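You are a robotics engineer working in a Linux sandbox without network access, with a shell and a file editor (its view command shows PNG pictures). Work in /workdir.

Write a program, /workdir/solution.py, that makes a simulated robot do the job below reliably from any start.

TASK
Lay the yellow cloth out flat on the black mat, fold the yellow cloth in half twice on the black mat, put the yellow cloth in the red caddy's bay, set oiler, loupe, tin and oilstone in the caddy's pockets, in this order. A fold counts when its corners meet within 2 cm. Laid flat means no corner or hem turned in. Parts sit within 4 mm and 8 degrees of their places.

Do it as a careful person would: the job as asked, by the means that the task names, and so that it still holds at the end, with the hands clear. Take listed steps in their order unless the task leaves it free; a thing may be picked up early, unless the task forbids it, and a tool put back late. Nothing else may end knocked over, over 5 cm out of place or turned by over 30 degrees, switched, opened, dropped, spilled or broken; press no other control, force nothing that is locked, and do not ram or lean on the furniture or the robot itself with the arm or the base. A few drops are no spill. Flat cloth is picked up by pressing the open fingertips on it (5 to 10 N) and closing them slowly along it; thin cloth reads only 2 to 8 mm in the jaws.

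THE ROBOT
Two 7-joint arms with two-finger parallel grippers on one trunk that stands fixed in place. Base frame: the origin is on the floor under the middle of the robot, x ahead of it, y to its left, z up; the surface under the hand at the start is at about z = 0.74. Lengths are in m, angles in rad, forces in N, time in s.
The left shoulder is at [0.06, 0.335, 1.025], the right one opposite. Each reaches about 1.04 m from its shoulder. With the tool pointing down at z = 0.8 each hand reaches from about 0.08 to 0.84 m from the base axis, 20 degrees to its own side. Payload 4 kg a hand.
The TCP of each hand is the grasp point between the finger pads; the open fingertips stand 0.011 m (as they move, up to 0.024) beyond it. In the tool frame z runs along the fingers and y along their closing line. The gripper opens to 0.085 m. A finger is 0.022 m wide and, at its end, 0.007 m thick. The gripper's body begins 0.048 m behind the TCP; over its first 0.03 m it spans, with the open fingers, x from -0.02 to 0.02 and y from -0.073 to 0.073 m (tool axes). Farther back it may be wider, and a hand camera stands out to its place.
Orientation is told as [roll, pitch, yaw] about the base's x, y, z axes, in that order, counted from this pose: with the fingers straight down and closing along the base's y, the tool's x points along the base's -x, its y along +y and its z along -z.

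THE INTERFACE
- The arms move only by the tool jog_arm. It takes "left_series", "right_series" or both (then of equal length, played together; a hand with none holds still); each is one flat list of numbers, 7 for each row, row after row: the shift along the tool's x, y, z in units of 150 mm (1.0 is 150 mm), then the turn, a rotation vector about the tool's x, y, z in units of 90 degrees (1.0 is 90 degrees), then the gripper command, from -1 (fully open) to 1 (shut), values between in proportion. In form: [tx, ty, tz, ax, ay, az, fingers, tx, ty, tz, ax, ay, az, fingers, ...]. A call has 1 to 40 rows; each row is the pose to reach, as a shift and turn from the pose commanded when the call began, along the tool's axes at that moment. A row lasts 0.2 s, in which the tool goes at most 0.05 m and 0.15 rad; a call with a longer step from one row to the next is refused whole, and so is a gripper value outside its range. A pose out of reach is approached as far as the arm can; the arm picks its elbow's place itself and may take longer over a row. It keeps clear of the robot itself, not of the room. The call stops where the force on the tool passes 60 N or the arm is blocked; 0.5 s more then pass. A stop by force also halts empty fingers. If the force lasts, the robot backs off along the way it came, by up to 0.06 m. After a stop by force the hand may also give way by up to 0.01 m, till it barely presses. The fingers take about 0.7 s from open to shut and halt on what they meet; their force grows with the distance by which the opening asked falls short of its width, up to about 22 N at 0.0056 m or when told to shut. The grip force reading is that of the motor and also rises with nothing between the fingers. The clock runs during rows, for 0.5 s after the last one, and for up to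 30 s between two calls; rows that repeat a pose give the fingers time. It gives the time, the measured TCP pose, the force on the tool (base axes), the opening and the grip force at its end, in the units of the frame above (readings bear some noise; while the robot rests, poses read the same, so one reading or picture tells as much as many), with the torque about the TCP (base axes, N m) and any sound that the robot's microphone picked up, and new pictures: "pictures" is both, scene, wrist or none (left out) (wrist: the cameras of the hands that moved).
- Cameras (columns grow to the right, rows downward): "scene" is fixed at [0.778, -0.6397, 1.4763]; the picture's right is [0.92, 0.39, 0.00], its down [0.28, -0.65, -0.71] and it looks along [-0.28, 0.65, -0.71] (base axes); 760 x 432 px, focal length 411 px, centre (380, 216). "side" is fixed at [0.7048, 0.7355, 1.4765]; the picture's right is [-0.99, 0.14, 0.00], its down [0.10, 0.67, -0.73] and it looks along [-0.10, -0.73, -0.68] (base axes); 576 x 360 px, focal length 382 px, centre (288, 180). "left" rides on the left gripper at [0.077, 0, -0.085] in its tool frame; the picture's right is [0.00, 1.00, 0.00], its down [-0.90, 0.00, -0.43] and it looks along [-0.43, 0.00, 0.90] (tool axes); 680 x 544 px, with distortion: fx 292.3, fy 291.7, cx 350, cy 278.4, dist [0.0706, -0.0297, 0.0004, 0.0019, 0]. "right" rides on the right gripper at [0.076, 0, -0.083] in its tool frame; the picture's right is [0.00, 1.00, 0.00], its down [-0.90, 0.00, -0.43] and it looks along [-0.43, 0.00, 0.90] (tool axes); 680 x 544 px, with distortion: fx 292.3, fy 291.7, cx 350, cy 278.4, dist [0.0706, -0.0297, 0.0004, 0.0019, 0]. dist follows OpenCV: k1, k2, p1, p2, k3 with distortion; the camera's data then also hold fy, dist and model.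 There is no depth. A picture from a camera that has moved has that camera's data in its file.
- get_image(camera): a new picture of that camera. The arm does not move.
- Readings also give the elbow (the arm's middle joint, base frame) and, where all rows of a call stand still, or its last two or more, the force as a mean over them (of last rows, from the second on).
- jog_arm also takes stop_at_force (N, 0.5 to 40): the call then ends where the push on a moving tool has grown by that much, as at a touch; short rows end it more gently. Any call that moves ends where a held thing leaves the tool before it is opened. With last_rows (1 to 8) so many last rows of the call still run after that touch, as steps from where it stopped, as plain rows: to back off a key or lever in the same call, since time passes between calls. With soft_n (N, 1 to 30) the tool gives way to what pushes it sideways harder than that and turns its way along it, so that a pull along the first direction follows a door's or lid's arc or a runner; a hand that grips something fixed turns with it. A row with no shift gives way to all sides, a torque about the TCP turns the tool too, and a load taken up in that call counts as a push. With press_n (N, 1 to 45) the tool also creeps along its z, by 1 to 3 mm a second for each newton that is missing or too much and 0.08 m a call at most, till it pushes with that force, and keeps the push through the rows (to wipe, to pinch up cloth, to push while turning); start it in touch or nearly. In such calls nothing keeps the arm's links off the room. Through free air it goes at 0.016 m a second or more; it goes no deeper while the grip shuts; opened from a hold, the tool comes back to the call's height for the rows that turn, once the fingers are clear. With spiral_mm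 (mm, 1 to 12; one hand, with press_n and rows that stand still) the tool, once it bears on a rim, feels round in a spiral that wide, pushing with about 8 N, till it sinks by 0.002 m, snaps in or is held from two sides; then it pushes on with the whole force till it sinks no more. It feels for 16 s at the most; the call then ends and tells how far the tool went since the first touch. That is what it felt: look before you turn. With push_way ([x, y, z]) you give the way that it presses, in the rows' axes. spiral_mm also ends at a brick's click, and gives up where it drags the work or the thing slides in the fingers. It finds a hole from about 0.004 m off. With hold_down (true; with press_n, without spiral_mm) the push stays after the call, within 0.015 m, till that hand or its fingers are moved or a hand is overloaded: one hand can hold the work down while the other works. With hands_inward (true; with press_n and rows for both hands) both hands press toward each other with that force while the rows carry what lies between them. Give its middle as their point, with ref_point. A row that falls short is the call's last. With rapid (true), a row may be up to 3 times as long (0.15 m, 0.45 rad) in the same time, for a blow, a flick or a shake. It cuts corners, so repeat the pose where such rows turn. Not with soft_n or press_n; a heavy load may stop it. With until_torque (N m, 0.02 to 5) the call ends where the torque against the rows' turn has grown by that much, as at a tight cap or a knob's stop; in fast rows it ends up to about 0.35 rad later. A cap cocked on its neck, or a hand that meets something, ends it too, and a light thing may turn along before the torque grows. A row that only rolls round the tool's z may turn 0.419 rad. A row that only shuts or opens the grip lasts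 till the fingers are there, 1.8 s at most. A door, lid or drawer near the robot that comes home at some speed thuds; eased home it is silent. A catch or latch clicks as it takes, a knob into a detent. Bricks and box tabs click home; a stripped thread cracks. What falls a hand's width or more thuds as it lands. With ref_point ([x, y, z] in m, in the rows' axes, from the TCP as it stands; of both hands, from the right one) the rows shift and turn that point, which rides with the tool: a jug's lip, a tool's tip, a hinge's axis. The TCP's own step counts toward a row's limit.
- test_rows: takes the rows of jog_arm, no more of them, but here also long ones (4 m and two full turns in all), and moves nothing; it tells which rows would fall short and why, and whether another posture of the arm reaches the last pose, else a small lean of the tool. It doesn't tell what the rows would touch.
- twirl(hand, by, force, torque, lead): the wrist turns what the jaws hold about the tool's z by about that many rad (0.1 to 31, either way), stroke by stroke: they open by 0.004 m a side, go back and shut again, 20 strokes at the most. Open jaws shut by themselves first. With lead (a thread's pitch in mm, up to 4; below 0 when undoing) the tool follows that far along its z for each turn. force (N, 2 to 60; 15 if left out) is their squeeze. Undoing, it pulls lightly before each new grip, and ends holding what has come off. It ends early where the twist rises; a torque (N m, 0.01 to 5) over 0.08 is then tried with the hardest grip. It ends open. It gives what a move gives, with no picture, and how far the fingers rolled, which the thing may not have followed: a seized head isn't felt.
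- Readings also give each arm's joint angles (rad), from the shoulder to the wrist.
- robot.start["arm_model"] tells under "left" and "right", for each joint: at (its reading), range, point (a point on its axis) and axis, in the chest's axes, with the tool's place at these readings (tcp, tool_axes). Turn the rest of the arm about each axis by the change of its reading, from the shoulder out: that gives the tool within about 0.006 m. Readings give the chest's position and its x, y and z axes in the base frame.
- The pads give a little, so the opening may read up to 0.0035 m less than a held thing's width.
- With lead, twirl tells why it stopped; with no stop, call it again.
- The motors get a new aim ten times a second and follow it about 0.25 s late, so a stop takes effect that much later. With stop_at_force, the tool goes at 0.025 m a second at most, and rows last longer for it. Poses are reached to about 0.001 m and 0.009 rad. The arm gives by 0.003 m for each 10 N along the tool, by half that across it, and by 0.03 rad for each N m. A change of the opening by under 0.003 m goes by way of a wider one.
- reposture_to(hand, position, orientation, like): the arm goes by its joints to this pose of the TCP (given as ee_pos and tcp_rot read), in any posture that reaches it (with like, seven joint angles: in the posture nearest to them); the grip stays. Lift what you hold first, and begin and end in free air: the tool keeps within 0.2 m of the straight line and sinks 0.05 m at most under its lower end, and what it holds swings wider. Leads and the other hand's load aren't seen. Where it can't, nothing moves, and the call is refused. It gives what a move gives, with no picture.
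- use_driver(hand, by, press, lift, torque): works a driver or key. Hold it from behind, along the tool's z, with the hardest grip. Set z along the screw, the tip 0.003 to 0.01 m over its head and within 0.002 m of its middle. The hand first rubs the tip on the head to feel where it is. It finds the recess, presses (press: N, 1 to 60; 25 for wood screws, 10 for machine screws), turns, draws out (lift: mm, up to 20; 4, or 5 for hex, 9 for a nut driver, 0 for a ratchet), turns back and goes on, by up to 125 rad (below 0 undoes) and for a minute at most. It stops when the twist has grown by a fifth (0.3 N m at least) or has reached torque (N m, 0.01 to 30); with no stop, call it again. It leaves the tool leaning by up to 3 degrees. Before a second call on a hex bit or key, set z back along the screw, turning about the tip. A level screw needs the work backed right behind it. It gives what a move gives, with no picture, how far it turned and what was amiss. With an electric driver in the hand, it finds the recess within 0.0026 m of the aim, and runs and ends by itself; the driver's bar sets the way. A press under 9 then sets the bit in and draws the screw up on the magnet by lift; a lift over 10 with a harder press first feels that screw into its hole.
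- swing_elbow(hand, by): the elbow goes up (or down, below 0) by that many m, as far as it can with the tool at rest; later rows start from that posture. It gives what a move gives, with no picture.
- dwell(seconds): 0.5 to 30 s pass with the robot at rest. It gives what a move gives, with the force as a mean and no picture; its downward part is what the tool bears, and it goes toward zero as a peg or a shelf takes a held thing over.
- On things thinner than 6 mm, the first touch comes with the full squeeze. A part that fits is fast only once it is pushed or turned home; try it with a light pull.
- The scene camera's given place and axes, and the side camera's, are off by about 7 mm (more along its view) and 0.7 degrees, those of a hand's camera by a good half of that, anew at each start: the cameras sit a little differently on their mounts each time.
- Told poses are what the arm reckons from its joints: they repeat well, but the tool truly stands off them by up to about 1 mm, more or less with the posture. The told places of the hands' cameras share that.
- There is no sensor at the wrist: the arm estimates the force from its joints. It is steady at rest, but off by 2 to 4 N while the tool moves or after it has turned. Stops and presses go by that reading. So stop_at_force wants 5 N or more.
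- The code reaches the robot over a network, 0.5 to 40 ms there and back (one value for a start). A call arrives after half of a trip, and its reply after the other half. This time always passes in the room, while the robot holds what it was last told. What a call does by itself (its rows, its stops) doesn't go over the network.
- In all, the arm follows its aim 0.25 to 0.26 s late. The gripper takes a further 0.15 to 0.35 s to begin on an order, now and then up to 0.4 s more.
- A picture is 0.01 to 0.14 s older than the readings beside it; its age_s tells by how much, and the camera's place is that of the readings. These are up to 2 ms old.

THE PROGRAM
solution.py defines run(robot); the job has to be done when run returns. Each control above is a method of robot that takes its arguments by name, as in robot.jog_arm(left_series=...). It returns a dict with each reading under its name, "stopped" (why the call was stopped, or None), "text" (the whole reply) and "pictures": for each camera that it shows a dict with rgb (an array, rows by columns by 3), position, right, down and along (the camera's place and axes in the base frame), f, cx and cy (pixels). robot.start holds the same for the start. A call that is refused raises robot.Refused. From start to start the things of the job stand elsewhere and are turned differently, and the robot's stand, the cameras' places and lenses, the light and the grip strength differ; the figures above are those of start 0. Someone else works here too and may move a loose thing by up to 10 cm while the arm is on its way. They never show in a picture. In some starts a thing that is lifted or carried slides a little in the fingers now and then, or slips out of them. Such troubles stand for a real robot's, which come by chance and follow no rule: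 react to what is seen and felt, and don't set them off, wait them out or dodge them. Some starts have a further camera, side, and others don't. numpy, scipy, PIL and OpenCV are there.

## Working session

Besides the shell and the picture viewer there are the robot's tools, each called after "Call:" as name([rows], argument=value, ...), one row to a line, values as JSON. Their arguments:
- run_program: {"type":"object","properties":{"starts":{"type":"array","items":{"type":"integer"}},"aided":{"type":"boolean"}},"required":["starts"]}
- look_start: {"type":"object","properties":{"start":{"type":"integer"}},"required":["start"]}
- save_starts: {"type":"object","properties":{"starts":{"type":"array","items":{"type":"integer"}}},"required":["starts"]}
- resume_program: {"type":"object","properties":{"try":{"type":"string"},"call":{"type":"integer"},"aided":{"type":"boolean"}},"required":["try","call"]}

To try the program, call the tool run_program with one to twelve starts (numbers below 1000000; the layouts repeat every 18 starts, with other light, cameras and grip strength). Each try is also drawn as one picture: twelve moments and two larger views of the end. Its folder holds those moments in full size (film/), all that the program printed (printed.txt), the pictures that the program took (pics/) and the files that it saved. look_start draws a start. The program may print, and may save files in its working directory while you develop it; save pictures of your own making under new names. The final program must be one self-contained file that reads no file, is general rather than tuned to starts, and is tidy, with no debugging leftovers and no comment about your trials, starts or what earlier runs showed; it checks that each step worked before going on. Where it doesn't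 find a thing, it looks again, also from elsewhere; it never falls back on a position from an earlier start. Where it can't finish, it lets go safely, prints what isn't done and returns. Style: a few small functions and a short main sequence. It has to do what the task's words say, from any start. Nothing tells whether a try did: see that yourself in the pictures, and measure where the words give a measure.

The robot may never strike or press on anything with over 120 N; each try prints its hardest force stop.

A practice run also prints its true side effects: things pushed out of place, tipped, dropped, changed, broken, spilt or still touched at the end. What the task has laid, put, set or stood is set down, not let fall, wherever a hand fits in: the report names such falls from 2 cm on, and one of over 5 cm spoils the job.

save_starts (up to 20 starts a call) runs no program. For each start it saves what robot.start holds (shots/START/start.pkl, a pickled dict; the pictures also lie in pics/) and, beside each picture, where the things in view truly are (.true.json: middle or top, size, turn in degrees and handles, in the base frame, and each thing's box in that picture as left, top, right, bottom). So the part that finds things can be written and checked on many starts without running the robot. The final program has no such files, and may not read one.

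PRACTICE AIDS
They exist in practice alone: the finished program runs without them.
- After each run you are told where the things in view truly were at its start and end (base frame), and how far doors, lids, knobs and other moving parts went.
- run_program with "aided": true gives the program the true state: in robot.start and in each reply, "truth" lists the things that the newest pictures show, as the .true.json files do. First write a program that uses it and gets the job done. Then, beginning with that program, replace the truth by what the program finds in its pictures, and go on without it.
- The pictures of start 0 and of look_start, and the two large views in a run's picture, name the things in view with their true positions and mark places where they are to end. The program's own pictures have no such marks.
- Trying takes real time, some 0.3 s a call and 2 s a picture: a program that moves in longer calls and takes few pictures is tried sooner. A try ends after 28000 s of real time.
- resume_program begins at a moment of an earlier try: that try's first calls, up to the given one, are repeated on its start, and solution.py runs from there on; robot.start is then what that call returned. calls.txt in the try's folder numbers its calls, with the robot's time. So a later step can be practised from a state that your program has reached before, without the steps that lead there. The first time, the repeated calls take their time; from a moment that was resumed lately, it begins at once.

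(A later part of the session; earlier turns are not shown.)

```bash
cd /workdir; sed -n 330,611p dev/d_cloth.py
```

```text
def drape(bench, outline, held, deeper):
    """Let the cloth hang between both hands and lay it out; gives where they let go, None without a fit pair of tips."""
    rig = bench.rig
    for cost, is_hem, tips in pairs_to_try(outline, held)[:10]:
        plan = plan_drape(bench, tips, is_hem, deeper, flip=openness(outline) > 0.9)
        dbg("PAIR", round(cost, 2), is_hem, [(np.round(t.point, 3).tolist(), round(t.angle, 2)) for t in tips], plan is not None)  #DBG
        if plan:
            poses, lay = plan
            dbg_cloth(f"{'hem' if is_hem else 'far'} {cost + 40 * is_hem:.1f}", bench, poses)  #DBG
            return lay_out(rig, bench.mat, HANDS, lay_stations(rig.poses(), lay), 0.18) if pinch(rig, poses) else []
    return None


def shake_out(bench, outline, held, misses):
    """Pinch an outlying tip and trail the cloth over the mat by it; gives where the hand let go."""
    away, plans = np.mean(held or outline, axis=0), []
    for hand in (nearest_hand(bench.mat), other(nearest_hand(bench.mat))):
        for tip in sorted(tips_of(outline, np.pi), key=lambda tip: 0.04 * tip.angle - np.linalg.norm(tip.point - away)):
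            poses = {hand: tip_pinch(hand, tip, 0.004 * (misses % 3))}
            if feasible([poses], bench.obstacles() + [0, 0, 0, 0.008]):
                plans.append(poses)
    if not plans:
        raise Failure("no hand can get at the cloth")
    poses = plans[misses % len(plans)]
    dbg_cloth("one", bench, poses)  #DBG
    return trail(bench.rig, bench.mat, *poses) if pinch(bench.rig, poses) else []


def smooth(bench, outline, way):
    """Draw the cloth over the mat by its near (-1) or far (1) corners, which pulls the wrinkles out."""
    rig, mat, corners = bench.rig, bench.mat, corners_of(outline)
    leading = corners[[3, 0] if way < 0 else [2, 1]]
    spots = [corner + 0.036 * unit(corners.mean(0) - corner) for corner in leading]
    poses = {hand: on_tips(hand, spot, MAT_Z, outward(hand, spot), 0.02) for hand, spot in zip(HANDS, spots)}
    turn = wrap(mat[2] + np.pi / 2 - bearing(leading[0] - leading[1]))
    dbg_cloth(f"drag {way}", bench, poses)  #DBG
    for reach in ((-0.158, -0.145, -0.13) if way < 0 else (0.15, 0.13, 0.11)):
        ends = moved(poses, from_frame(mat, [reach, -0.025 * side_of(mat)]), turn, 0.0)
        if feasible([poses, ends], bench.obstacles()):
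            if touch_down(rig, poses):
                carry(rig, [raised(poses, -0.0005)], speed=0.02, hold=1)
                halfway = moved(poses, (middle_of(poses) + middle_of(ends)) / 2, turn / 2, 0.0)
                carry(rig, [raised(halfway, -0.0005), raised(ends, -0.0005)], speed=0.05)
            rise(rig, HANDS, 0.02, 0.12)
            return


def full_corners(outline):
    """Where the corners would be if none were turned in, and how far each is."""
    frame, sides = box_of(outline)
    corners = corners_of(from_frame(frame, SQUARE * sides / 2))
    return corners, np.array([-depth_in(outline, corner) for corner in corners])


def iron(bench, outline, way):
    """Stroke the near (-1) or far (1) corners outward and press them flat; each hand in turn holds the hem down."""
    corners, lacks = full_corners(outline)
    starts, ends = {}, {}
    for hand, index in zip(HANDS, (3, 0) if way < 0 else (2, 1)):
        edges = np.array([unit(corners[k] - corners[index]) for k in (3 - index, index ^ 1)])
        inside = 1.4 * lacks[index]
        spots = corners[index] + np.array([[inside + 0.04, max(inside - 0.008, 0.014)], [0.009, 0.013]]) @ edges
        starts[hand], ends[hand] = (on_tips(hand, spot, MAT_Z, outward(hand, spot), 0.0) for spot in spots)
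    dbg_cloth(f"iron {way}", bench, starts)  #DBG
    if feasible([starts, ends], bench.obstacles()):
        if touch_down(bench.rig, starts):
            stations = [raised(starts, -0.001)]
            for hand in HANDS:
                stroke = changed(starts[hand], 0.003), changed(ends[hand], 0.003), changed(ends[hand], -0.001)
                stations += [{**stations[-1], hand: p} for p in stroke]
            carry(bench.rig, stations[1:], speed=0.03, hold=1)
        let_go(bench.rig, HANDS, 0.0)


def square_on(mat, outline):
    return abs(wrap(box_of(outline)[0][2] - mat[2], np.pi / 2)) < 0.3


def touch_up(bench, outline):
    """Pull a nearly open cloth smooth, ending on the mat's near part, and stroke its corners flat; gives its outline."""
    mat = bench.mat
    for way in (1, -1) if to_frame(mat, bench.cloth)[0] < -0.015 else (-1, 1, -1):
        if openness(outline) < 0.72 or not square_on(mat, outline) or (way > 0 and lies_flat(mat, outline)):
            break
        smooth(bench, outline, way)
        outline = bench.see_cloth()
    lacks = np.ones(4)
    while openness(outline) > 0.95 and square_on(mat, outline) and not lies_flat(mat, outline):
        before, lacks = lacks, full_corners(outline)[1]
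        if lacks.sum() > before.sum() - 0.001:
            break
        iron(bench, outline, SQUARE[lacks.argmax(), 0])
        outline = bench.see_cloth()
    return outline


def spread(bench):
    """Hang the cloth up and lay it down until it lies flat on the mat; gives its outline."""
    mat, held, misses, history = bench.mat, [], 0, []
    for _ in range(40):
        outline = bench.see_cloth() if misses else touch_up(bench, bench.see_cloth())
        if lies_flat(mat, outline) and square_on(mat, outline):
            return outline
        history.append(openness(outline))
        afresh = misses > 2 or not on_mat(mat, bench.cloth) or max(history) < max(history[:-3], default=-1) + 0.03
        ends = None if afresh else drape(bench, outline, held if history[-1] < 0.72 else [], 0.004 * misses)
        if ends is None:
            ends, history = shake_out(bench, outline, held, misses), []
        if ends and not on_mat(mat, bench.cloth):
            bench.survey()
        if ends:
            held, bench.cloth = ends, mat[:2]
        misses = 0 if ends else misses + 1
    raise Failure("the cloth could not be laid flat")


# ---------------------------------------------------------------- folding

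def crease_pinches(bench, outline):
    """Pinch poses at the middles of the near and the far hem, the near hand leaning clear of the far arm."""
    far_hand, corners, roll = nearest_hand(bench.mat), full_corners(outline)[0], -side_of(bench.mat) * np.pi
    near, far = corners[::3].mean(0), corners[1:3].mean(0)
    along = unit(far - near)
    near, far = near + (0.012 - depth_in(outline, near)) * along, far - (0.012 - depth_in(outline, far)) * along
    for splay in np.arange(0, MAX_LEAN, 0.02):
        poses = {other(far_hand): level_pinch(other(far_hand), near, bearing(along), 0.04, roll, splay * along),
                 far_hand: level_pinch(far_hand, far, bearing(along), 0.04)}
        if feasible([poses, raised(poses, 0.12)], bench.obstacles()):
            return poses
    raise Failure("the hands have no room to fold the cloth")


def halving_stations(bench, poses, way):
    """The way up until the halves hang together, and the slanting way down that lays them out."""
    def station(xy, height, lean):
        leans = {hand: (1 - 1.5 * lean) * p[4:6] + (0.5 if hand == nearest_hand(mat) else -1) * lean * way for hand, p in poses.items()}
        return arranged({hand: (xy + tips_at(p)[:2] - middle, MAT_Z + height, p[3], 0.0, leans[hand]) for hand, p in poses.items()},
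                        bench.obstacles())

    mat, side, middle = bench.mat, side_of(bench.mat), middle_of(poses)
    start = from_frame(mat, [np.linalg.norm(tips_at(poses["left"])[:2] - middle) - 0.165, side * np.clip(0.3 - side * mat[1], 0.08, 0.19)])
    return ([station(middle, 0.08, 0.1), station(middle, 0.15, 0.3), station(start, 0.15, 0.45)],
            [station(start + run * way, height, 0.4) for run, height in ((0, 0.135), (0.11, 0.096), (0.2, 0.008))])


def halve(bench, outline):
    """Fold the cloth once: lift both ends of the crease and lay the halves out. The near hand keeps its hold."""
    rig, free, way = bench.rig, nearest_hand(bench.mat), direction(bench.mat[2] - side_of(bench.mat) * np.pi / 2)
    dbg_cloth("fold1", bench, crease_pinches(bench, outline))  #DBG
    if not pinch(rig, crease_pinches(bench, outline)):
        return False
    up, down = halving_stations(bench, rig.poses(), way)
    bench.cloth = middle_of(down[-1]) - 0.08 * way
    if not (carry(rig, up, speed=0.1, hold=2) and carry(rig, down, speed=0.1)):
        give_up(bench, HANDS)
        return False
    carry(rig, [{free: changed(down[-1][free], 0, run * way, 0.015)} for run in (0.001, 0.002, 0.003, 0.004, 0.045)], speed=0.04)
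    let_go(rig, [free], 0.015)
    return True


def is_strip(mat, outline):
    """Whether the cloth lies folded once, corner on corner."""
    length, width = sides_of(outline)[[1 + side_of(mat), 1]]
    misfit = min((np.abs([length, width] - hems * [1, 0.5]) / [0.018, 0.009]).max() for hems in (HEMS, HEMS[::-1]))
    dbg("STRIP?", round(openness(outline), 3), sides_of(outline).round(3), box_of(outline)[1].round(3), misfit.round(2))  #DBG
    return on_mat(mat, outline, 0) and misfit < 1 and 0.47 < openness(outline) < 0.55


def end_over_stations(bench, outline):
    """The ways to stand the strip's near end upright, to grip both its corners, and to lay it on the far end."""
    def station(*rows):
        return arranged({hand: (near + place[:2] @ axes, MAT_Z + place[2], angle + side * np.radians(heading), gap, lean @ axes)
                         for hand, (place, heading, gap, lean) in zip(hands, rows)}, bench.obstacles())

    def swung(turn):
        middle, radius = (held[0] + held[1]) / 2, (held[1] - held[0]) / 2
        place = middle - radius * np.cos(turn), middle + radius * np.cos(turn), np.sqrt(2) * radius * np.sin(turn)
        return place, 180 - 28 * turn, 0.0, (-0.2 * turn, -0.6)

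    def gripping(back, up, gap):
        return (0.02 - back, 0.02 - back, 0.004 + up), 135, gap, (0.49, 0.49)

    # Places are given from the open near corner: along the strip, toward its crease, and up.
    side, hands = side_of(bench.mat), (other(nearest_hand(bench.mat)), nearest_hand(bench.mat))
    near, far = full_corners(outline)[0][[3, 2] if side > 0 else [0, 1]]
    length, angle = np.linalg.norm(far - near), bearing(far - near)
    axes = np.array([direction(angle), direction(angle - side * np.pi / 2)])
    held = axes @ (tips_at(bench.rig.pose(hands[0]))[:2] - near)
    width = held[1] - 0.004
    stand = [station(swung(turn), gripping(0.032, up, 0.06)) for turn, up in ((0.3, 0.14), (0.7, 0.11), (1.15, 0.08), (1.6, 0.054))]
    grip = [station(swung(1.6), gripping(0, 0, gap)) for gap in (0.06, 0.06, 0.05, 0.04, 0.03, 0.02, 0.01, 0.0)]
    over = [station(((0.085, 0.1, 0.09), 120, 0.0, (-0.1, -0.9)), ((0.06, 0.026, 0.065), 110, 0.0, (0.4, 0.25))),
            station(((length / 2, width, 0.11), 90, 0.0, (0, -1.1)), ((length / 2, 0.027, 0.11), 90, 0.0, (0, 0.1))),
            station(((length - 0.052, width, 0.055), 35, 0.0, (0, -0.9)), ((length - 0.057, 0.027, 0.055), 90, 0.0, (-0.3, 0.1))),
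            station(((length - 0.014, width, 0.012), 0, 0.0, (0, -0.65)), ((length - 0.022, 0.027, 0.01), 90, 0.0, (-0.4, 0.1)))]
    return stand, grip, over


def fold_over(bench):
    """Fold the strip, of which one hand still holds an end, a second time."""
    rig, free = bench.rig, nearest_hand(bench.mat)
    rig.go(free, viewpoint(free, bench.cloth, 0.4, 1.5 * side_of(bench.mat), FULL_GAP))
    outline = spot_cloth(rig.picture(free))
    dbg_cloth("strip", bench)  #DBG
    if outline is not None and is_strip(bench.mat, outline):
        stand, grip, over = end_over_stations(bench, outline)
        rig.go(free, stand[0][free])
        if carry(rig, stand + grip, speed=0.07, hold=3) and holding(rig, HANDS) == list(HANDS) and carry(rig, over, speed=0.08):
            dbg_note(rig, f"over {[rig.gap(hand) for hand in HANDS]}")  #DBG
            bench.cloth = np.mean(let_go(rig, HANDS, 0.03), axis=0) - 0.05 * direction(bench.mat[2])
            return True
    give_up(bench, HANDS)
    return False


def is_packet(outline):
    """Whether the cloth lies folded twice, corner on corner."""
    sides = np.sort(box_of(outline)[1])
    dbg("PACKET?", round(openness(outline), 3), sides_of(outline).round(3), sides.round(3), full_corners(outline)[1].round(3))  #DBG
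    return np.abs(sides - HEMS / 2).max() < 0.018 and area(outline) > 0.88 * sides.prod()


# ---------------------------------------------------------------- stowing

def in_bay(caddy, outline):
    return np.all(np.abs(to_frame(caddy, outline) - BAY) < BAY_SIDES / 2)


def crease_grip(hand, xy, height, inward, gap=0.0):
    """A pose with one finger under the crease and the other over it, at xy."""
    lean = 0.7 - 0.2 * abs(np.sin(inward))
    return on_tips(hand, xy - 0.38 * gap * direction(inward), MAT_Z + height, inward - np.pi / 2, gap, lean=lean * direction(inward))


def tow_route(caddy, start, inward):
    """Places, heights and directions to swing the folded cloth round on the mat and draw it over the rim."""
    pivot, final = start + TOW_ARM * direction(inward), caddy[2] + np.pi / 2
    turns = np.linspace(inward, final, int(abs(final - inward) / 0.3) + 1)
    way_in = [(from_frame(caddy, BAY + [0, y]), height, final) for y, height in ((0.16, 0.038), (0.07, 0.038), (-0.02, 0.02))
              if y < to_frame(caddy, pivot)[1] - TOW_ARM]
    swing = [(pivot - TOW_ARM * direction(turn), turn) for turn in turns]
    swing = [(xy, np.interp(to_frame(caddy, xy)[1], [0.18, 0.27], [0.038, 0.012]), turn) for xy, turn in swing]
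    return swing + way_in + [(from_frame(caddy, BAY + [0, -0.065]), 0.005, final)]


def tow(bench, outline, crease):
    """Grip the middle of the last crease, the side nearest to `crease`, and draw the cloth into the bay; gives where it let go."""
    rig, hand, corners = bench.rig, nearest_hand(bench.caddy), full_corners(outline)[0]
    middle = min((corners + np.roll(corners, 1, 0)) / 2, key=lambda xy: np.linalg.norm(xy - crease))
    inward = bearing(corners.mean(0) - middle)
    spot = middle + (0.016 - depth_in(outline, middle)) * direction(inward)
    dbg_cloth("stow", bench, {hand: crease_grip(hand, spot, 0.001, inward)})  #DBG
    if touch_down(rig, {hand: crease_grip(hand, spot, 0.001, inward, 0.045)}):
        rig.go(hand, *[crease_grip(hand, spot, 0.001, inward, gap) for gap in np.linspace(0.045, 0, 16)], speed=0.03, hold=3)
    dbg_note(rig, f"gripped {rig.gap(hand)}"); dbg_snap(rig, hand, tips_at(rig.pose(hand)), 130)  #DBG
    if holding(rig, [hand]):
        rig.go(hand, *[crease_grip(hand, *place) for place in tow_route(bench.caddy, spot, inward)], speed=0.08)
    dbg_note(rig, f"towed {rig.gap(hand)}"); dbg_snap(rig, hand, tips_at(rig.pose(hand)), 130)  #DBG
    p = rig.pose(hand)
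    bench.cloth = tips_at(p)[:2] + 0.06 * direction(p[3] + np.pi / 2)
    release(rig, hand, 0.02)
    return tips_at(p)[:2]


def stow(bench):
    """Put the folded cloth in the bay; false if it is not, or does not stay, well folded."""
    crease = bench.cloth - 0.08 * direction(bench.mat[2])
    for _ in range(5):
        bench.find_caddy()
        outline = bench.see_cloth()
        if not is_packet(outline) or in_bay(bench.caddy, outline):
            dbg_cloth("end", bench)  #DBG
            return is_packet(outline)
        crease = tow(bench, outline, crease)
    return False


def put_cloth_away(bench):
    """Spread, fold and stow the cloth, beginning anew whenever a step does not come out right."""
    if not any(halve(bench, spread(bench)) and fold_over(bench) and stow(bench) for _ in range(8)):
        raise Failure("the cloth could not be folded and stowed")
```

```bash
cd /workdir; cat dev/e_parts.py dev/f_main.py dev/dbg.py
```

```text
# ---------------------------------------------------------------- seeing the caddy and the parts

def rim_of(sides):
    """Points round a circle or an oblong, and the outward direction at each."""
    if len(sides) == 1:
        normals = direction(np.arange(48) * np.pi / 24).T
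        return normals * sides[0] / 2, normals
    normals = direction(np.arange(48) // 12 * np.pi / 2).T
    along = np.tile(np.linspace(-0.8, 0.8, 12), 4)[:, None]
    return (normals + along * leftward(normals.T).T) * sides / 2, normals


def fit_rim(view, image, frame, rim, z, spans):
    """Move a rim onto the edges where the image rises outward; gives its frame, its oversize and the share that fits."""
    def misfit(x):
        errors = np.sum((to_frame(x[:3], edge) - points) * normals, axis=1) - x[3]
        return 1000 * np.append(errors * (rise > 0), 0.002 * (x[2] - frame[2]))

    points, normals = rim
    x = np.append(frame, 0.0)
    for span in spans:
        across = np.arange(-span, span, 0.00025)
        probes = from_frame(x[:3], points[:, None] + across[:, None] * normals[:, None])
        index, rise = steepest(view.sample(at_height(probes, z), image), 3)
        edge = from_frame(x[:3], points + (0.00025 * index[:, None] - span) * normals)
        fit = least_squares(misfit, x, loss="cauchy", f_scale=span * 120, x_scale=0.01)
        x = fit.x
    return x[:3], x[3], np.mean((np.abs(fit.fun[:-1]) < 1) & (rise > 0))


def spot_red(view):
    """The outline of the largest red patch, or None."""
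    plan = Plan((0.6, 0.0), 1.0, STRIP_Z, 0.003)
    patches = plan.outlines(cv2.morphologyEx(view.sample(plan.points, view.mask(RED)), cv2.MORPH_CLOSE, np.ones((3, 3))) > 0.5)
    return patches[0] if patches and area(patches[0]) > 0.008 else None


def spot_caddy(view):
    """The caddy's frame, with its pockets toward -x, or None."""
    outline = spot_red(view)
    if outline is None or np.abs(np.sort(box_of(outline)[1]) - np.sort(CADDY_SIDES)).max() > 0.025:
        return None
    rims = [(rim_of(part.hole)[0] + part.pocket, rim_of(part.hole)[1]) for part in PARTS]
    fits = [fit_rim(view, view.rgb[..., 0], box_of(outline)[0] + [0, 0, turn], np.hstack(rims), STRIP_Z, (0.008, 0.004, 0.003))
            for turn in np.arange(4) * np.pi / 2]
    frame = max(fits, key=lambda fit: fit[2])[0]
    dbg("CADDY", frame.round(4), [round(fit[2], 2) for fit in fits])  #DBG
    return np.array([*frame[:2], wrap(frame[2])])


def pocket_of(caddy, part):
    return np.array([*from_frame(caddy, part.pocket), caddy[2]])


def stencils(sides, angle, step):
    """Weights that average over a patch of these sides, and over the band round it."""
    local = to_frame([0, 0, angle], Plan((0, 0), 25.001 * step, 0.0, step).points[..., :2])
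    beyond = np.linalg.norm(local, axis=2) - sides[0] / 2 if len(sides) == 1 else (np.abs(local) - np.divide(sides, 2)).max(2)
    return [np.float32(zone / zone.sum()) for zone in (beyond < 0, (beyond > 0.002) & (beyond < 0.012))]


def spot_part(view, part, near, half=0.4):
    """The rough frame of a standing part in a picture, or None."""
    plan = Plan(near, half, TABLE_Z + part.level - 0.003, 0.002)
    colours = np.dstack([view.sample(plan.points, view.mask(colour)) for colour in part.colours])
    angles, scores = np.arange(0, np.pi, np.pi if len(part.sides) == 1 else np.pi / 18), []
    for angle in angles:
        patch, band = stencils(part.sides, angle, plan.step)
        rarest = np.atleast_3d(cv2.filter2D(colours, -1, patch)).min(2)
        scores.append(np.minimum(cv2.filter2D(colours.max(2), -1, patch), 6 * rarest) - cv2.filter2D(colours[..., 0], -1, band))
    scores = np.array(scores)
    best = np.unravel_index(np.argmax(scores - 0.4 * np.linalg.norm(plan.points[..., :2] - near[:2], axis=2)), scores.shape)
    SCORE[:] = [scores[best], scores]  #DBG
    return np.array([*plan.points[best[1:]][:2], angles[best[0]]]) if scores[best] > 0.55 else None


def measure_part(view, part, near, foot=TABLE_Z):
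    """The exact frame of a part that stands at the height `foot` about under the camera, or None."""
    frame = spot_part(view, part, near, 0.06)
    if frame is None:
        return None
    image = np.log(view.rgb.max(2) + 20) if BLACK in part.colours else -np.float32(view.mask(part.colours[0]))
    frame, oversize, share = fit_rim(view, image, frame, rim_of(part.sides), foot + part.level, (0.006, 0.004, 0.003))
    dbg_part("PART", part, frame, oversize, share, view)  #DBG
    return frame if share > 0.6 and abs(oversize) < 0.0015 else None


def measure_pocket(view, part, caddy):
    """The exact frame of the part's empty pocket, or None if it is not there."""
    frame, oversize, share = fit_rim(view, view.rgb[..., 0], pocket_of(caddy, part), rim_of(part.hole), STRIP_Z, (0.007, 0.004, 0.003))
    dbg("POCKET", part.name, np.round((frame - pocket_of(caddy, part)) * 1000, 1), round(oversize * 1000, 1), round(share, 2))  #DBG
    return frame if share > 0.65 and abs(oversize) < 0.0025 else None


class Bench:
    """Where the mat, the caddy and the parts were last seen."""

    def __init__(self, rig):
        self.rig, self.parts = rig, {}
        self.mat = calibrate(rig, find_mat(rig))
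        red = spot_red(rig.picture("scene"))
        self.caddy = self.mat if red is None else red.mean(0)
        self.find_caddy()
        self.survey()
        self.cloth = self.front()

    def see_cloth(self):
        """The cloth's outline, seen from about straight above."""
        for _ in range(3):
            aim, outline = self.cloth, search(self.rig, "cloth", spot_cloth, self.cloth, 0.46)
            self.cloth = box_of(outline)[0][:2]
            if np.linalg.norm(self.cloth - aim) < 0.08:
                break
        return outline

    def find_caddy(self):
        self.caddy = search(self.rig, "caddy", spot_caddy, self.caddy[:2] - [0.04, 0], 0.42)

    def front(self):
        """The middle of the table between the robot and the caddy."""
        return self.caddy[:2] - [0.26, 0]

    def survey(self):
        view = look(self.rig, nearest_hand(self.front()), self.front(), 0.45)
        for part in PARTS:
            frame = spot_part(view, part, self.parts.get(part, self.front()))
            if frame is not None:
                self.parts[part] = frame
                dbg_part("SEEN", part, frame, 0, SCORE[0], view)  #DBG

    def obstacles(self, but=None):
        """Balls that cover the parts and the caddy's edges."""
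        rims = (rim_of(BAY_SIDES + 0.004)[0] + BAY, 0.762), (rim_of(CADDY_SIDES - 0.014)[0], STRIP_Z - 0.008)
        balls = [at_height(at_height(from_frame(self.caddy, rim), z), 0.009) for rim, z in rims]
        return np.vstack(balls + [part_balls(part, frame, TABLE_Z) for part, frame in self.parts.items() if part is not but])


def part_balls(part, frame, foot):
    rim = from_frame(frame, rim_of(np.subtract(part.sides, 0.016))[0][::3])
    balls = [[*xy, foot + z] for xy in rim for z in np.linspace(0.008, part.level - 0.006, int(part.level / 0.016) + 1)]
    return at_height(balls + [[*frame[:2], foot + z] for z in np.arange(part.height - 0.008, part.level - 0.01, -0.014)], 0.01)


# ---------------------------------------------------------------- placing the parts

def grip_pose(part, xy, foot, heading, gap=0.0):
    """The hand round a part whose foot is at this place; the camera's side is the high one."""
    p = pose(xy, foot + part.level, heading, gap, part.lean * direction(heading))
    p[:3] -= (finger_reach(part.sides[0]) - part.bite) * tool_axes(p)[:, 2]
    return p


def camera_over(p, xy):
    """The pose shifted so that its camera stands straight over this place."""
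    return changed(p, shift=xy[:2] - p[:2] - (tool_axes(p) @ [0.076, 0, -0.083])[:2])


def best_grip(bench, hand, part, frame, headings):
    """Of these headings, the one that is in reach and leaves the most room round the hand."""
    def merit(heading):
        p = grip_pose(part, frame, TABLE_Z, heading, part.sides[0] + 0.012)
        in_reach = all(reachable(hand, q) and stretch(hand, q) > ARM_FOLDED for q in (changed(p, 0.06), camera_over(p, frame)))
        room = min(clearance(body(hand, p), bench.obstacles(part)), 0.015)
        return in_reach + room - 0.003 * abs(heading - outward(hand, frame))

    return max((outward(hand, frame) + wrap(heading - outward(hand, frame)) for heading in headings), key=merit)


def holds_part(rig, hand, part):
    return rig.grip[hand] == 0 and -0.011 < rig.gap(hand) - part.sides[0] < 0.004


def pick(bench, hand, part):
    """Find the part, look at it from straight above and grip it; true if the hand has it."""
    rig, near = bench.rig, bench.parts.get(part, bench.front())
    frame = bench.parts[part] = search(rig, part.name, lambda view: spot_part(view, part, near), near, 0.36)
    headings = np.arange(-1.5, 1.6, 0.15) + outward(hand, frame) if len(part.sides) == 1 else frame[2] + np.pi * np.array([-0.5, 0.5])
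    heading, gap = best_grip(bench, hand, part, frame, headings), part.sides[0] + 0.014
    over = TABLE_Z + max(part.height - part.level + 0.03, 0.07)
    rig.travel({hand: leaned(hand, camera_over(grip_pose(part, frame, TABLE_Z + 0.13, heading, gap), frame)),
                other(hand): aside(other(hand), frame)})
    rig.go(hand, camera_over(grip_pose(part, frame, over, heading, gap), frame), speed=0.15, hold=1)
    exact = measure_part(rig.picture(hand), part, frame)
    if exact is None or np.linalg.norm(exact[:2] - frame[:2]) > 0.015:
        return False
    heading += wrap(exact[2] - frame[2], np.pi)
    rig.go(hand, *[grip_pose(part, exact, foot, heading, gap) for foot in (over, TABLE_Z + 0.04)], speed=0.12)
    if rig.go(hand, grip_pose(part, exact, TABLE_Z, heading, gap), stop_at_force=7):
        rig.go(hand, grip_pose(part, exact, TABLE_Z, heading))
    if not holds_part(rig, hand, part):
        release(rig, hand, gap)
    return holds_part(rig, hand, part)


def release(rig, hand, gap):
    p = changed(rig.pose(hand), gap=gap)
    rig.go(hand, p)
    back = -0.03 * tool_axes(p)[:, 2]
    rig.go(hand, changed(p, back[2], back[:2]), leaned(hand, changed(p, 0.13, back[:2])), speed=0.12)


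def lift_needed(obstacles, hand, part, p):
    """How far this pose must be raised for the hand and the part that it holds to be clear."""
    held = part_balls(part, [*tips_at(p)[:2], p[3] + np.pi / 2], tips_at(p)[2] + part.bite - part.level)
    balls = np.vstack([body(hand, changed(p, gap=part.sides[0])), held])
    return next((lift for lift in np.arange(0, 0.12, 0.005) if clearance(balls + [0, 0, lift, 0], obstacles) > 0.003), 0.12)


def carry_part(bench, hand, part, goal):
    """Take the part to the goal at the goal's height, round other things rather than over them; true if it is still held."""
    start, obstacles, shares, ways = bench.rig.pose(hand), bench.obstacles(part), np.linspace(0, 1, 15), []
    start[2] = goal[2]
    for bend in (0, 0.04, -0.04, 0.08, -0.08, 0.12, -0.12):
        way = start + np.outer(shares, goal - start)
        way[:, :2] += np.outer(bend * np.sin(np.pi * shares), leftward(unit((goal - start)[:2])))
        way[:, 2] += ndimage.maximum_filter1d([lift_needed(obstacles, hand, part, p) for p in way], 3)
        ways.append((way[:, 2].max() + way[:, 2].mean() + 0.1 * abs(bend), way))
    bench.rig.go(hand, *[leaned(hand, p) for p in min(ways, key=lambda way: way[0])[1]], speed=0.1, hold=1)
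    return holds_part(bench.rig, hand, part)


def over_pocket(bench, hand, part):
    """Carry the part to the caddy and measure its pocket; gives the pose that seats it, or None."""
    rig, pocket = bench.rig, pocket_of(bench.caddy, part)
    headings = [part.heading] if part.lean else [side * part.heading + turn for side in (-1, 1) for turn in (0, np.pi)]
    heading = best_grip(bench, hand, part, pocket, pocket[2] + np.array(headings))
    if not carry_part(bench, hand, part, camera_over(grip_pose(part, pocket, STRIP_Z + 0.012, heading), pocket)):
        return None
    exact = measure_pocket(rig.picture(hand), part, bench.caddy)
    if exact is None:
        return None
    bench.caddy[:2] += (exact - pocket)[:2]
    return grip_pose(part, exact, FLOOR_Z, heading)


def seat(rig, hand, part, seated):
    """Lower the part into its pocket, feeling round for it if it meets the rim; true if it went in."""
    rig.go(hand, changed(seated, rig.pose(hand)[2] - seated[2]), speed=0.1)
    rig.go(hand, changed(seated, 0.02), changed(seated, -0.001), speed=0.015, stop_at_force=6)
    if holds_part(rig, hand, part) and rig.pose(hand)[2] > seated[2] + 0.005:
        rig.play({hand: [rig.pose(hand)] * 5}, press_n=8, spiral_mm=5, push_way=downward(rig, [hand]))
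    return rig.pose(hand)[2] < seated[2] + 0.011


def put_back(bench, hand, part, picked):
    """Stand the part where it was taken from."""
    if carry_part(bench, hand, part, changed(picked, 0.032)):
        bench.rig.go(hand, changed(picked, -0.002), stop_at_force=6)


def sits(bench, hand, part):
    """Whether the part is seen upright at the bottom of its pocket."""
    pocket = pocket_of(bench.caddy, part)
    p = camera_over(pose(pocket, 0.9, outward(hand, pocket), FULL_GAP), pocket)
    bench.rig.travel({hand: leaned(hand, p), other(hand): aside(other(hand), pocket)})
    frame = measure_part(bench.rig.picture(hand), part, pocket, FLOOR_Z)
    askew = frame is None or (len(part.sides) == 2 and abs(wrap(frame[2] - pocket[2], np.pi)) > 0.1)
    return not askew and np.linalg.norm(frame[:2] - pocket[:2]) < 0.004


def set_part(bench, part):
    """Set a part in its pocket."""
    rig, hand = bench.rig, nearest_hand(bench.caddy)
    for _ in range(6):
        if not pick(bench, hand, part):
            continue
        picked = rig.pose(hand)
        seated = over_pocket(bench, hand, part)
        if (seated is None or not seat(rig, hand, part, seated)) and holds_part(rig, hand, part):
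            put_back(bench, hand, part, picked)
        release(rig, hand, part.sides[0] + 0.005)
        if sits(bench, hand, part):
            bench.parts[part] = pocket_of(bench.caddy, part)
            return
        bench.find_caddy()
    raise Failure(f"the {part.name} does not sit in its pocket")
SCORE = []  #DBG


# ---------------------------------------------------------------- the job

def stand_back(rig):
    """Set down whatever is still held and take the hands clear."""
    for hand in HANDS:
        if rig.grip[hand] == 0 and rig.gap(hand) > EMPTY:
            rig.go(hand, changed(rig.pose(hand), MAT_Z + 0.015 - tips_at(rig.pose(hand))[2]), stop_at_force=6)
        if rig.pose(hand)[2] < 0.88:
            release(rig, hand, min(rig.gap(hand) + 0.008, FULL_GAP))
    rig.travel({hand: rest_pose(hand) for hand in HANDS})


@guarded  #DBG
def run(robot):
    rig = Rig(robot)
    dbg_truth(robot.start); _N[0] = 0  #DBG
    undone = ["cloth"] + [part.name for part in PARTS]
    try:
        bench = Bench(rig)
        dbg_bench(bench)  #DBG
        put_cloth_away(bench)
        undone.remove("cloth")
        for part in PARTS:
            set_part(bench, part)
            undone.remove(part.name)
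            dbg("DONE", part.name[:4])  #DBG
    except (Failure, robot.Refused) as error:
        dbg("Failure", error, __import__("traceback").format_exc())  #DBG
        print(f"Stopped: {error}. Not put away: {', '.join(undone)}.")
    try:
        stand_back(rig)
    except (Failure, robot.Refused) as error:
        print(f"The hands could not be taken back: {error}.")

import time as _time, pickle as _pickle
_T0 = _time.time(); TRUTH = {}; LAST = []; _N = [0, 0]
def dbg(*a):
    with open("log.txt", "a") as f: print(*a, file=f)
def dbg_truth(reply):
    _N[0] += 1
    for t in reply.get("truth") or []: TRUTH[t["name"]] = t
def dbg_call(rig, rows, first, options):
    s = rig.state; dbg_truth(s)
    out = f"  #{_N[0]} t={s['time']:.1f} real={_time.time()-_T0:.0f} {options or ''}"
    for h, poses in rows.items():
        goal = poses[first:first + 40][-1]; p = rig.pose(h)
        miss = np.linalg.norm(goal[:3] - p[:3])
        out += f" | {h[0]} {np.round(p[:6], 3).tolist()} gap={s[h+'_finger_gap']} F={s[h+'_ft_force']}"
        if miss > 0.012 and not options: out += f" MISS {miss:.3f} q={s[h+'_joint angles']}"
    extra = [l for l in s["text"].split("\n") if not l.startswith(("left", "right", "chest", "time"))]
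    dbg(out, *extra)
    if s["time"] > globals().get("CAP", 1e9): raise TimeoutError("cap")
def dbg_cloth(tag, bench, poses={}):
    view, outline = LAST; mid = box_of(outline)[0][:2]
    half = 0.25 if openness(outline) > 0.31 or tag[:3] in ("one", "far", "hem") else 0.125
    plan = Plan(bench.mat[:2] - [0.02, 0] if on_mat(bench.mat, mid) and half > 0.2 else mid, half, MAT_Z + 0.002, half / 220)
    im = np.ascontiguousarray(view.sample(plan.points).clip(0, 255).astype(np.uint8)[..., ::-1])
    px = lambda p: tuple(int(round(v)) for v in (np.asarray(p[:2]) - plan.origin) / plan.step)
    c = TRUTH.get("yellow cloth")
    if c:
        k = np.array(c["own_corners"])
        for q, col in zip(k, ((0, 0, 255), (0, 255, 0), (255, 0, 255), (255, 255, 0))): cv2.circle(im, px(view.ground(view.pixels(q), MAT_Z + 0.002)[0]), 5, col, 2)
        dbg("CLOTH", tag, c["own_corners"], c["lies_open"], c["top_z"], "hems", np.linalg.norm((k - np.roll(k, -1, 0))[:, :2], axis=1).round(3).tolist(), "spread", np.linalg.norm((k[:, None] - k)[..., :2], axis=2).max().round(3), f"#{_N[0]}")
    else: dbg("CLOTH", tag, "[[]]", round(openness(outline), 2), f"#{_N[0]}")
    for p in poses.values():
        for s in (1, -1): cv2.line(im, *[px(from_frame([*tips_at(p)[:2], p[3]], [x, s * (p[6] / 2 + 0.003)])) for x in (-0.011, 0.011)], (255, 60, 0), 2)
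    im = np.ascontiguousarray(im.transpose(1, 0, 2)[::-1, ::-1])
    cv2.putText(im, f"{tag} #{_N[0]} a={openness(outline):.3f}", (4, im.shape[0] - 6), 0, 0.7, (255, 255, 255), 2)
    _N[1] += 1
    cv2.imwrite(f"d{_N[1]:02d}.jpg", im)
    _pickle.dump(dict(tag=tag, call=_N[0], outline=outline, mat=bench.mat, truth=c, poses=poses, parts={p.name: f for p, f in bench.parts.items()}), open(f"d{_N[1]:02d}.pkl", "wb"))

def dbg_held(tag, x=None):
    c = TRUTH.get("yellow cloth")
    dbg("HELD", tag, x is not None and np.round(np.array(x) * 1000).astype(int).tolist(), c and np.round((np.array(c["own_corners"]) - [0, 0, MAT_Z]) * 1000).astype(int).tolist())

def guarded(main):
    def run(robot):
        try: main(robot)
        except Exception:
            import traceback; dbg("EXC", traceback.format_exc())
    return run

def resumed(robot):
    rig = Rig(robot); dbg_truth(robot.start); eye = rig.picture("scene").eye
    STATE = min(globals()["STATES"], key=lambda s: np.linalg.norm(eye - s["eye"])); _N[0] = STATE["call"] + 1
    rig.cameras = {h: (np.array(m), np.array(g)) for h, (m, g) in STATE["cameras"].items()}
    bench = Bench.__new__(Bench); bench.rig = rig; bench.mat = np.array(STATE["mat"]); bench.caddy = np.array(STATE["caddy"]); bench.parts = {p: np.array(STATE["parts"][p.name]) for p in PARTS if p.name in STATE["parts"]}; bench.cloth = np.array(STATE["cloth"]); dbg_bench(bench)
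    return bench

def dbg_bench(bench):
    dbg("STATE", dict(cameras={h: [np.round(x, 5).tolist() for x in c] for h, c in bench.rig.cameras.items()}, mat=bench.mat.round(5).tolist(), caddy=bench.caddy.round(5).tolist()))

TRUE_NAME = {"oiler": "small oiler", "loupe": "black loupe", "tin": "marking blue tin", "oilstone": "orange oilstone"}
def dbg_part(tag, part, frame, oversize, share, view):
    t = TRUTH.get(TRUE_NAME[part.name])
    dbg(tag, part.name, f"#{_N[0]}", frame.round(4).tolist(), "err", t and np.round((frame[:2] - t["centre"][:2]) * 1000, 1).tolist(), t and t["foot_top_z"], t and t["tilt"], "over", round(oversize * 1000, 1), "share", round(float(share), 2))

def dbg_note(rig, tag):
    rig.picture("scene"); dbg_held(tag, [tips_at(p) - [0, 0, MAT_Z] for p in rig.poses().values()])

def dbg_snap(rig, hand, xyz, r=110):
    v = rig.picture(hand); u = np.clip(v.pixels(np.array(xyz)).astype(int), r, [680 - r, 544 - r]); _N[1] += 1
    cv2.imwrite(f"c{_N[1]:02d}.jpg", v.rgb[u[1] - r:u[1] + r, u[0] - r:u[0] + r, ::-1].clip(0, 255).astype(np.uint8), [1, 95])
```

```bash
cd /workdir; for f in mk.sh t37.sh e37.py res.py sum.py dry.py folds.py off.py fake.py; do echo "## $f"; cat dev/$f; done; ls; ls tries 2>/dev/null | tail -15
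```

```text
## mk.sh
#!/bin/bash
# mk.sh main.py : debug build
cd /workdir; cat dev/a_head.py dev/b_motion.py dev/c_vision.py dev/d_cloth.py $(ls dev/e_parts.py 2>/dev/null) dev/dbg.py "$@" > solution.py; python3 dev/lint.py solution.py; date
## t37.sh
#!/bin/bash
cd /workdir; python3 dev/res.py 064_start7@90,064_start1@90,064_start8@100,064_start12@113,064_start3@141 "TOW_ARM=0.1; TOW_BITE=0.016" "$@"; dev/mk.sh /tmp/res.py dev/e37.py
## e37.py

@guarded
def run(robot):
    bench = resumed(robot); rig = bench.rig
    outline = bench.see_cloth()
    if openness(outline) < 0.4 or halve(bench, outline) and fold_over(bench):
        stow(bench)
## res.py
import sys,re,glob,pickle,json,numpy as np
# res.py TRY@CALL[,TRY@CALL...] [lines] : constants for resumed runs -> /tmp/res.py
out=[]
for item in sys.argv[1].split(','):
    name,call=item.split('@'); d=f'/workdir/runs/{name}'; call=int(call)
    eye=json.load(open(sorted(glob.glob(d+'/pics/*_scene.json'))[0]))['position']
    m=re.search(r'^STATE (.*)$',open(d+'/log.txt').read(),re.M) or re.search(r'^STATE=(.*)$',open(d+'/solution.py').read(),re.M)
    S=eval(m[1]); P=min((pickle.load(open(f,'rb')) for f in glob.glob(d+'/d*.pkl')),key=lambda p:abs(p['call']-call))
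    S['parts']={k:np.round(v,4).tolist() for k,v in P['parts'].items()}; S['cloth']=((P['outline'].min(0)+P['outline'].max(0))/2).round(3).tolist()
    out.append(dict(S,call=call,eye=eye))
open('/tmp/res.py','w').write(f"\nSTATES={out}\n"+'\n'.join(sys.argv[2:])+'\n')
## sum.py
import sys,glob,re,numpy as np
# sum.py RUN : one line of events per start
for d in sorted(glob.glob(f'/workdir/runs/{sys.argv[1]}_start*'),key=lambda d:int(d.split('start')[1])):
    out=[];t=0
    for l in open(d+'/log.txt'):
        m=re.match(r'  #\d+ t=([\d.]+)',l)
        if m:
            t=int(float(m[1]))
            if 'Force stop' in l or 'blocked' in l: out.append('FORCE'+l.split()[0])
            if 'left the tool' in l and 'press_n' not in l: out.append('~')
            if 'thud' in l: out.append('THUD'+l.split()[0])
            if 'MISS' in l and 'left the tool' not in l: out.append('miss'+l.split()[0])
        elif l.startswith('CLOTH'):
            tag=l.split()[1]; m=re.search(r'(\[\[.*?\]\]) ([\d.]+)',l); K=np.array(eval(m[1]))
            s=f"{tag[:5] if tag in('fold1','strip','stow','end') else tag[0]}{int(float(m[2])*100)}"
            if tag in('stow','end') and K.size: D=K[:,None]-K; s=f"{tag}<{np.linalg.norm(D[...,:2],axis=2).max()*1000:.0f}/{np.linalg.norm(D,axis=2).max()*1000:.0f}>"
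            if tag=='strip' and K.size: D=np.sort(np.linalg.norm((K[:,None]-K)[...,:2],axis=2),1)[:,1]; s=f"strip<{D.max()*1000:.0f}>"
            out.append(s+(f"@{t}" if tag in('fold1','end') else ''))
        elif l.startswith('PINCH'): out.append('X')
        elif l.startswith('SLIP'): out.append('GIVEUP' if 'give' in l else 'SLIP')
        elif l.startswith('UNWIND'): out.append('UNWIND')
        elif l.startswith('POCKET'): out.append('p')
        elif l.startswith('DONE'): out.append(l.split()[1])
        elif l.startswith(('Failure','TimeoutError')) or re.match(r'\w*Error',l): out.append(l.strip()[:70])
    print(d.split('/')[-1][4:],' '.join(out),f"@{t}")
## dry.py
import sys,time; sys.path.insert(0,'/workdir/dev')
exec(open('/workdir/dev/off.py').read()); exec(open('/workdir/dev/fake.py').read())
exec(open('/tmp/res.py').read())
def dbg_call(rig,rows,first,options):
    for k in range(first,min(first+40,len(next(iter(rows.values()))))):
        ps={**rig.poses(),**{h:r[k] for h,r in rows.items()}}
        W[0]=min(W[0],arms_apart(ps)); W[1]=max(W[1],max(stretch(h,p) for h,p in ps.items())); W[2]=min(W[2],min(clearance(body(h,p),b.obstacles()) for h,p in ps.items()))
        W[3]=max(W[3],max(abs(p[3]-outward(h,arm_joints(h,p)[1])) for h,p in ps.items()))
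        W[4]=min(W[4],min((body(h,p)[:,2]-body(h,p)[:,3]-MAT_Z)[[0,1,6,7,10,11]].min() for h,p in ps.items()))
dbg_note=dbg_snap=dbg_truth=lambda *a:None
box=lambda c,sides: resampled(np.vstack([np.linspace(p,q,200)[:-1] for p,q in zip(c+SQUARE*sides/2,np.roll(c+SQUARE*sides/2,-1,0))]))
def part(f):
    W[:]=[1,0,1,0,1]; t=time.time()
    try: r=f()
    except Failure as e: import traceback; return str(e)+traceback.format_exc().split('\n')[-7]
    return f"{r if r is None or np.size(r)==1 else ''} {np.round(W,3).tolist()} {time.time()-t:.0f}s"
for s in map(int,sys.argv[1:] or range(18)):
    b=bench_of(s); b.rig=Rig(Fake(s)); W=[1,0,1,0,1]; b.rig.travel({h:rest_pose(h) for h in HANDS}); sd=side_of(b.mat)
    r1=part(lambda: halve(b,box(b.mat[:2]+[-0.034,-0.025*sd],HEMS[::-1])))
    b.rig.picture=lambda h:None; spot_cloth=lambda v: box(b.cloth+[0,-0.03*sd],np.array([0.296,0.138]))
    r2=part(lambda: fold_over(b))
    r3=part(lambda: tow(b,box(b.cloth,np.array([0.148,0.14])),b.cloth-[0.08,0]))
    print(s,r1,'|',r2,'|',r3,flush=True)
## folds.py
import sys,glob,pickle,cv2,numpy as np
# folds.py RUN W COLS [starts] : fold pictures
w,cols=int(sys.argv[2]),int(sys.argv[3]); ims=[]
for d in sorted(glob.glob(f'/workdir/runs/{sys.argv[1]}_start*'),key=lambda d:int(d.split('start')[1])):
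    s=d.split('start')[1]
    if sys.argv[4:] and s not in sys.argv[4:]: continue
    for f in sorted(glob.glob(d+'/d*.pkl')):
        if pickle.load(open(f,'rb'))['tag'] in('fold1','strip','stow','end'):
            i=cv2.resize(cv2.imread(f[:-3]+'jpg'),(w,w),interpolation=cv2.INTER_AREA); cv2.putText(i,s,(2,14),0,0.5,(0,255,0),1); ims.append(i)
    while len(ims)%4: ims.append(ims[0]*0)
while len(ims)%cols: ims.append(ims[0]*0)
cv2.imwrite('/tmp/m.png',np.vstack([np.hstack(ims[i:i+cols]) for i in range(0,len(ims),cols)]))
## off.py
# offline helpers
import json,glob,os,sys,re
import cv2,numpy as np
src=''.join(open('/workdir/dev/'+f).read() for f in ('a_head.py','b_motion.py','c_vision.py','d_cloth.py','e_parts.py') if os.path.exists('/workdir/dev/'+f))
exec(src)
def dbg(*a): pass
def load(f,*cam):
    d=json.load(open(f[:-4]+'.json')); d['rgb']=np.ascontiguousarray(cv2.imread(f)[...,::-1]); return View(d,*cam)
def truth0(s):
    th={}
    for f in glob.glob(f'/workdir/shots/{s%18}/pics/*.true.json'):
        for t in json.load(open(f))['things']: th[t['name']]=t
    return th
def mounts(run):
    L=open(f'/workdir/runs/{run}/log.txt').read()
    return dict(zip(HANDS,[np.array(eval(x)[:6]) for x in re.findall(r'^mount (\[.*?\])',L,re.M)]))
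import pickle
def calib(run,h):
    f=f'/workdir/runs/{run}/calib_{h}.pkl'
    if not os.path.exists(f):
        fs=[x for x in sorted(glob.glob(f'/workdir/runs/{run}/pics/*_{h}.png')) if not os.path.basename(x).startswith('000')][:4]
        t=np.r_[truth0(int(run.split('start')[1]))['black mat']['top'][:2],0]
        m,mat=fit_mount([load(x) for x in fs],t+[0.003,0.003,0])
        grey=np.median([load(x).sample(Plan(mat,0.14,MAT_Z,0.005).points) for x in fs],axis=(0,1,2))
        pickle.dump((m,mat,grey),open(f,'wb'))
    return pickle.load(open(f,'rb'))
def st(run):
    L=open(f'/workdir/runs/{run}/log.txt').read(); return eval(re.search(r'^STATE (.*)$',L,re.M)[1])
def vw(run,f):
    f=glob.glob(f'/workdir/runs/{run}/pics/{f}*.png')[0] if '/' not in f else f
    h=f.split('_')[-1][:-4]
    return load(f,*[np.array(x) for x in st(run)['cameras'].get(h,())])
def dbg_part(*a): pass
OILER,LOUPE,TIN,OILSTONE=PARTS; LAST=[]
def dbg_cloth(*a): pass
NM={"oiler": "small oiler", "loupe": "black loupe", "tin": "marking blue tin", "oilstone": "orange oilstone"}
def bench_of(s):
    t=truth0(s); b=Bench.__new__(Bench); b.mat=np.r_[t['black mat']['top'][:2],0]; b.caddy=b.mat+[0.03,-0.355,0]
    b.parts={p:np.r_[t[NM[p.name]]['centre'][:2],np.radians(t[NM[p.name]].get('turn',0))] for p in PARTS if NM[p.name] in t}
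    return b
## fake.py
# kinematic stand-in for the robot, to catch slips in the code before a real try
import pickle,glob,json,numpy as np
from scipy.spatial.transform import Rotation as R_
class Fake:
    class Refused(Exception): pass
    def __init__(s,n):
        s.start=pickle.load(open(f'/workdir/shots/{n}/start.pkl','rb'))
        s.start['truth']=[t for f in glob.glob(f'/workdir/shots/{n}/pics/*.true.json') for t in json.load(open(f))['things']]
        s.st=dict(s.start)
    def jog_arm(s,**k):
        s.st=dict(s.st); D=np.diag([-1.,1,-1])
        for h in ('left','right'):
            if h+'_series' in k:
                rows=np.array(k[h+'_series']).reshape(-1,7); assert len(rows)<=40
                pr=np.vstack([np.zeros(7),rows])
                assert np.linalg.norm(np.diff(pr[:,:3],axis=0),axis=1).max()*.15<=.05,'step'
                Rs=R_.from_rotvec(pr[:,3:6]*np.pi/2); assert (Rs[:-1].inv()*Rs[1:]).magnitude().max()<=.15,'turn'
                A=R_.from_euler('xyz',s.st[h+'_tcp_rot']).as_matrix()@D
                s.st[h+'_ee_pos']=list(s.st[h+'_ee_pos']+A@rows[-1,:3]*.15)
                s.st[h+'_tcp_rot']=list(R_.from_matrix(A@Rs[-1].as_matrix()@D).as_euler('xyz'))
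                s.st[h+'_finger_gap']=max((1-rows[-1,6])/2*.085,.002)
        s.st['time']+=.2*len(rows)+.5
        return s.st
__pycache__
dev
dev_bak1
dev_bak2
dev_bak3
dev_bak4
dev_bak5
dev_bak6
pics
runs
shots
solution.py
start0
summ.py
```

```bash
cd /workdir; python3 dev/sum.py 100; python3 dev/folds.py 100 260 6
```

```text
start0 o28 h37 d88 fold199@130 strip<23> stow<27/27> end<21/21>@230 p oile p loup p tin p oils @339
start1 o25 f43 X f43 h33 X o34 f32 f35 h31 ~ SLIP o26 f36 h45 d72 d73 h87 d90 d97 d96 i99 fold199@523 strip<8> stow<11/22> end<9/20>@627 p oile p loup p tin p oils @728
start2 o23 f39 h44 h66 d92 fold198@192 strip<11> stow<14/18> end<7/11>@290 p oile p loup p tin p p oils @461
start3 o25 f47 h52 d77 d87 fold197@180 strip<14> stow<11/15> end<5/11>@287 p oile p loup p tin p oils @405
start5 o24 f32 X f32 h32 d88 d99 i100 fold1100@212 miss#100 strip<13> stow<30/30> end<22/22>@321 p oile p loup p tin p oils @424
start6 o23 f41 h36 d82 d82 i98 i99 h99 d97 d97 fold198@323 strip<32> end<35/35>@398 f28 miss#155 UNWIND UNWIND miss#163 h35 h53 d91 d99 d100 fold199@571 strip<11> stow<14/16> end<5/14>@673 p oile p loup p tin p oils @781
start8 o28 h36 h44 d85 d96 fold1100@188 strip<10> stow<19/22> end<13/16>@295 p oile p loup ~ p tin p oils @419
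start9 o24 h42 d78 d95 d93 fold1100@164 strip<7> stow<25/25> end<10/10>@262 p oile p loup p tin p oils @369
start10 o25 o27 f30 miss#58 f22 f22 o21 h47 ~ SLIP f34 h40 h71 d89 d99 fold198@438 miss#169 strip<19> stow<21/23> end<23/23>@537 p oile p p loup p tin p oils @696
start12 o22 X o22 o21 h33 d82 d84 h85 X h82 d90 fold198@289 miss#124 UNWIND miss#126 miss#127 Failure row 1 steps farther than a row can; nothing moved Traceback (m @322
```

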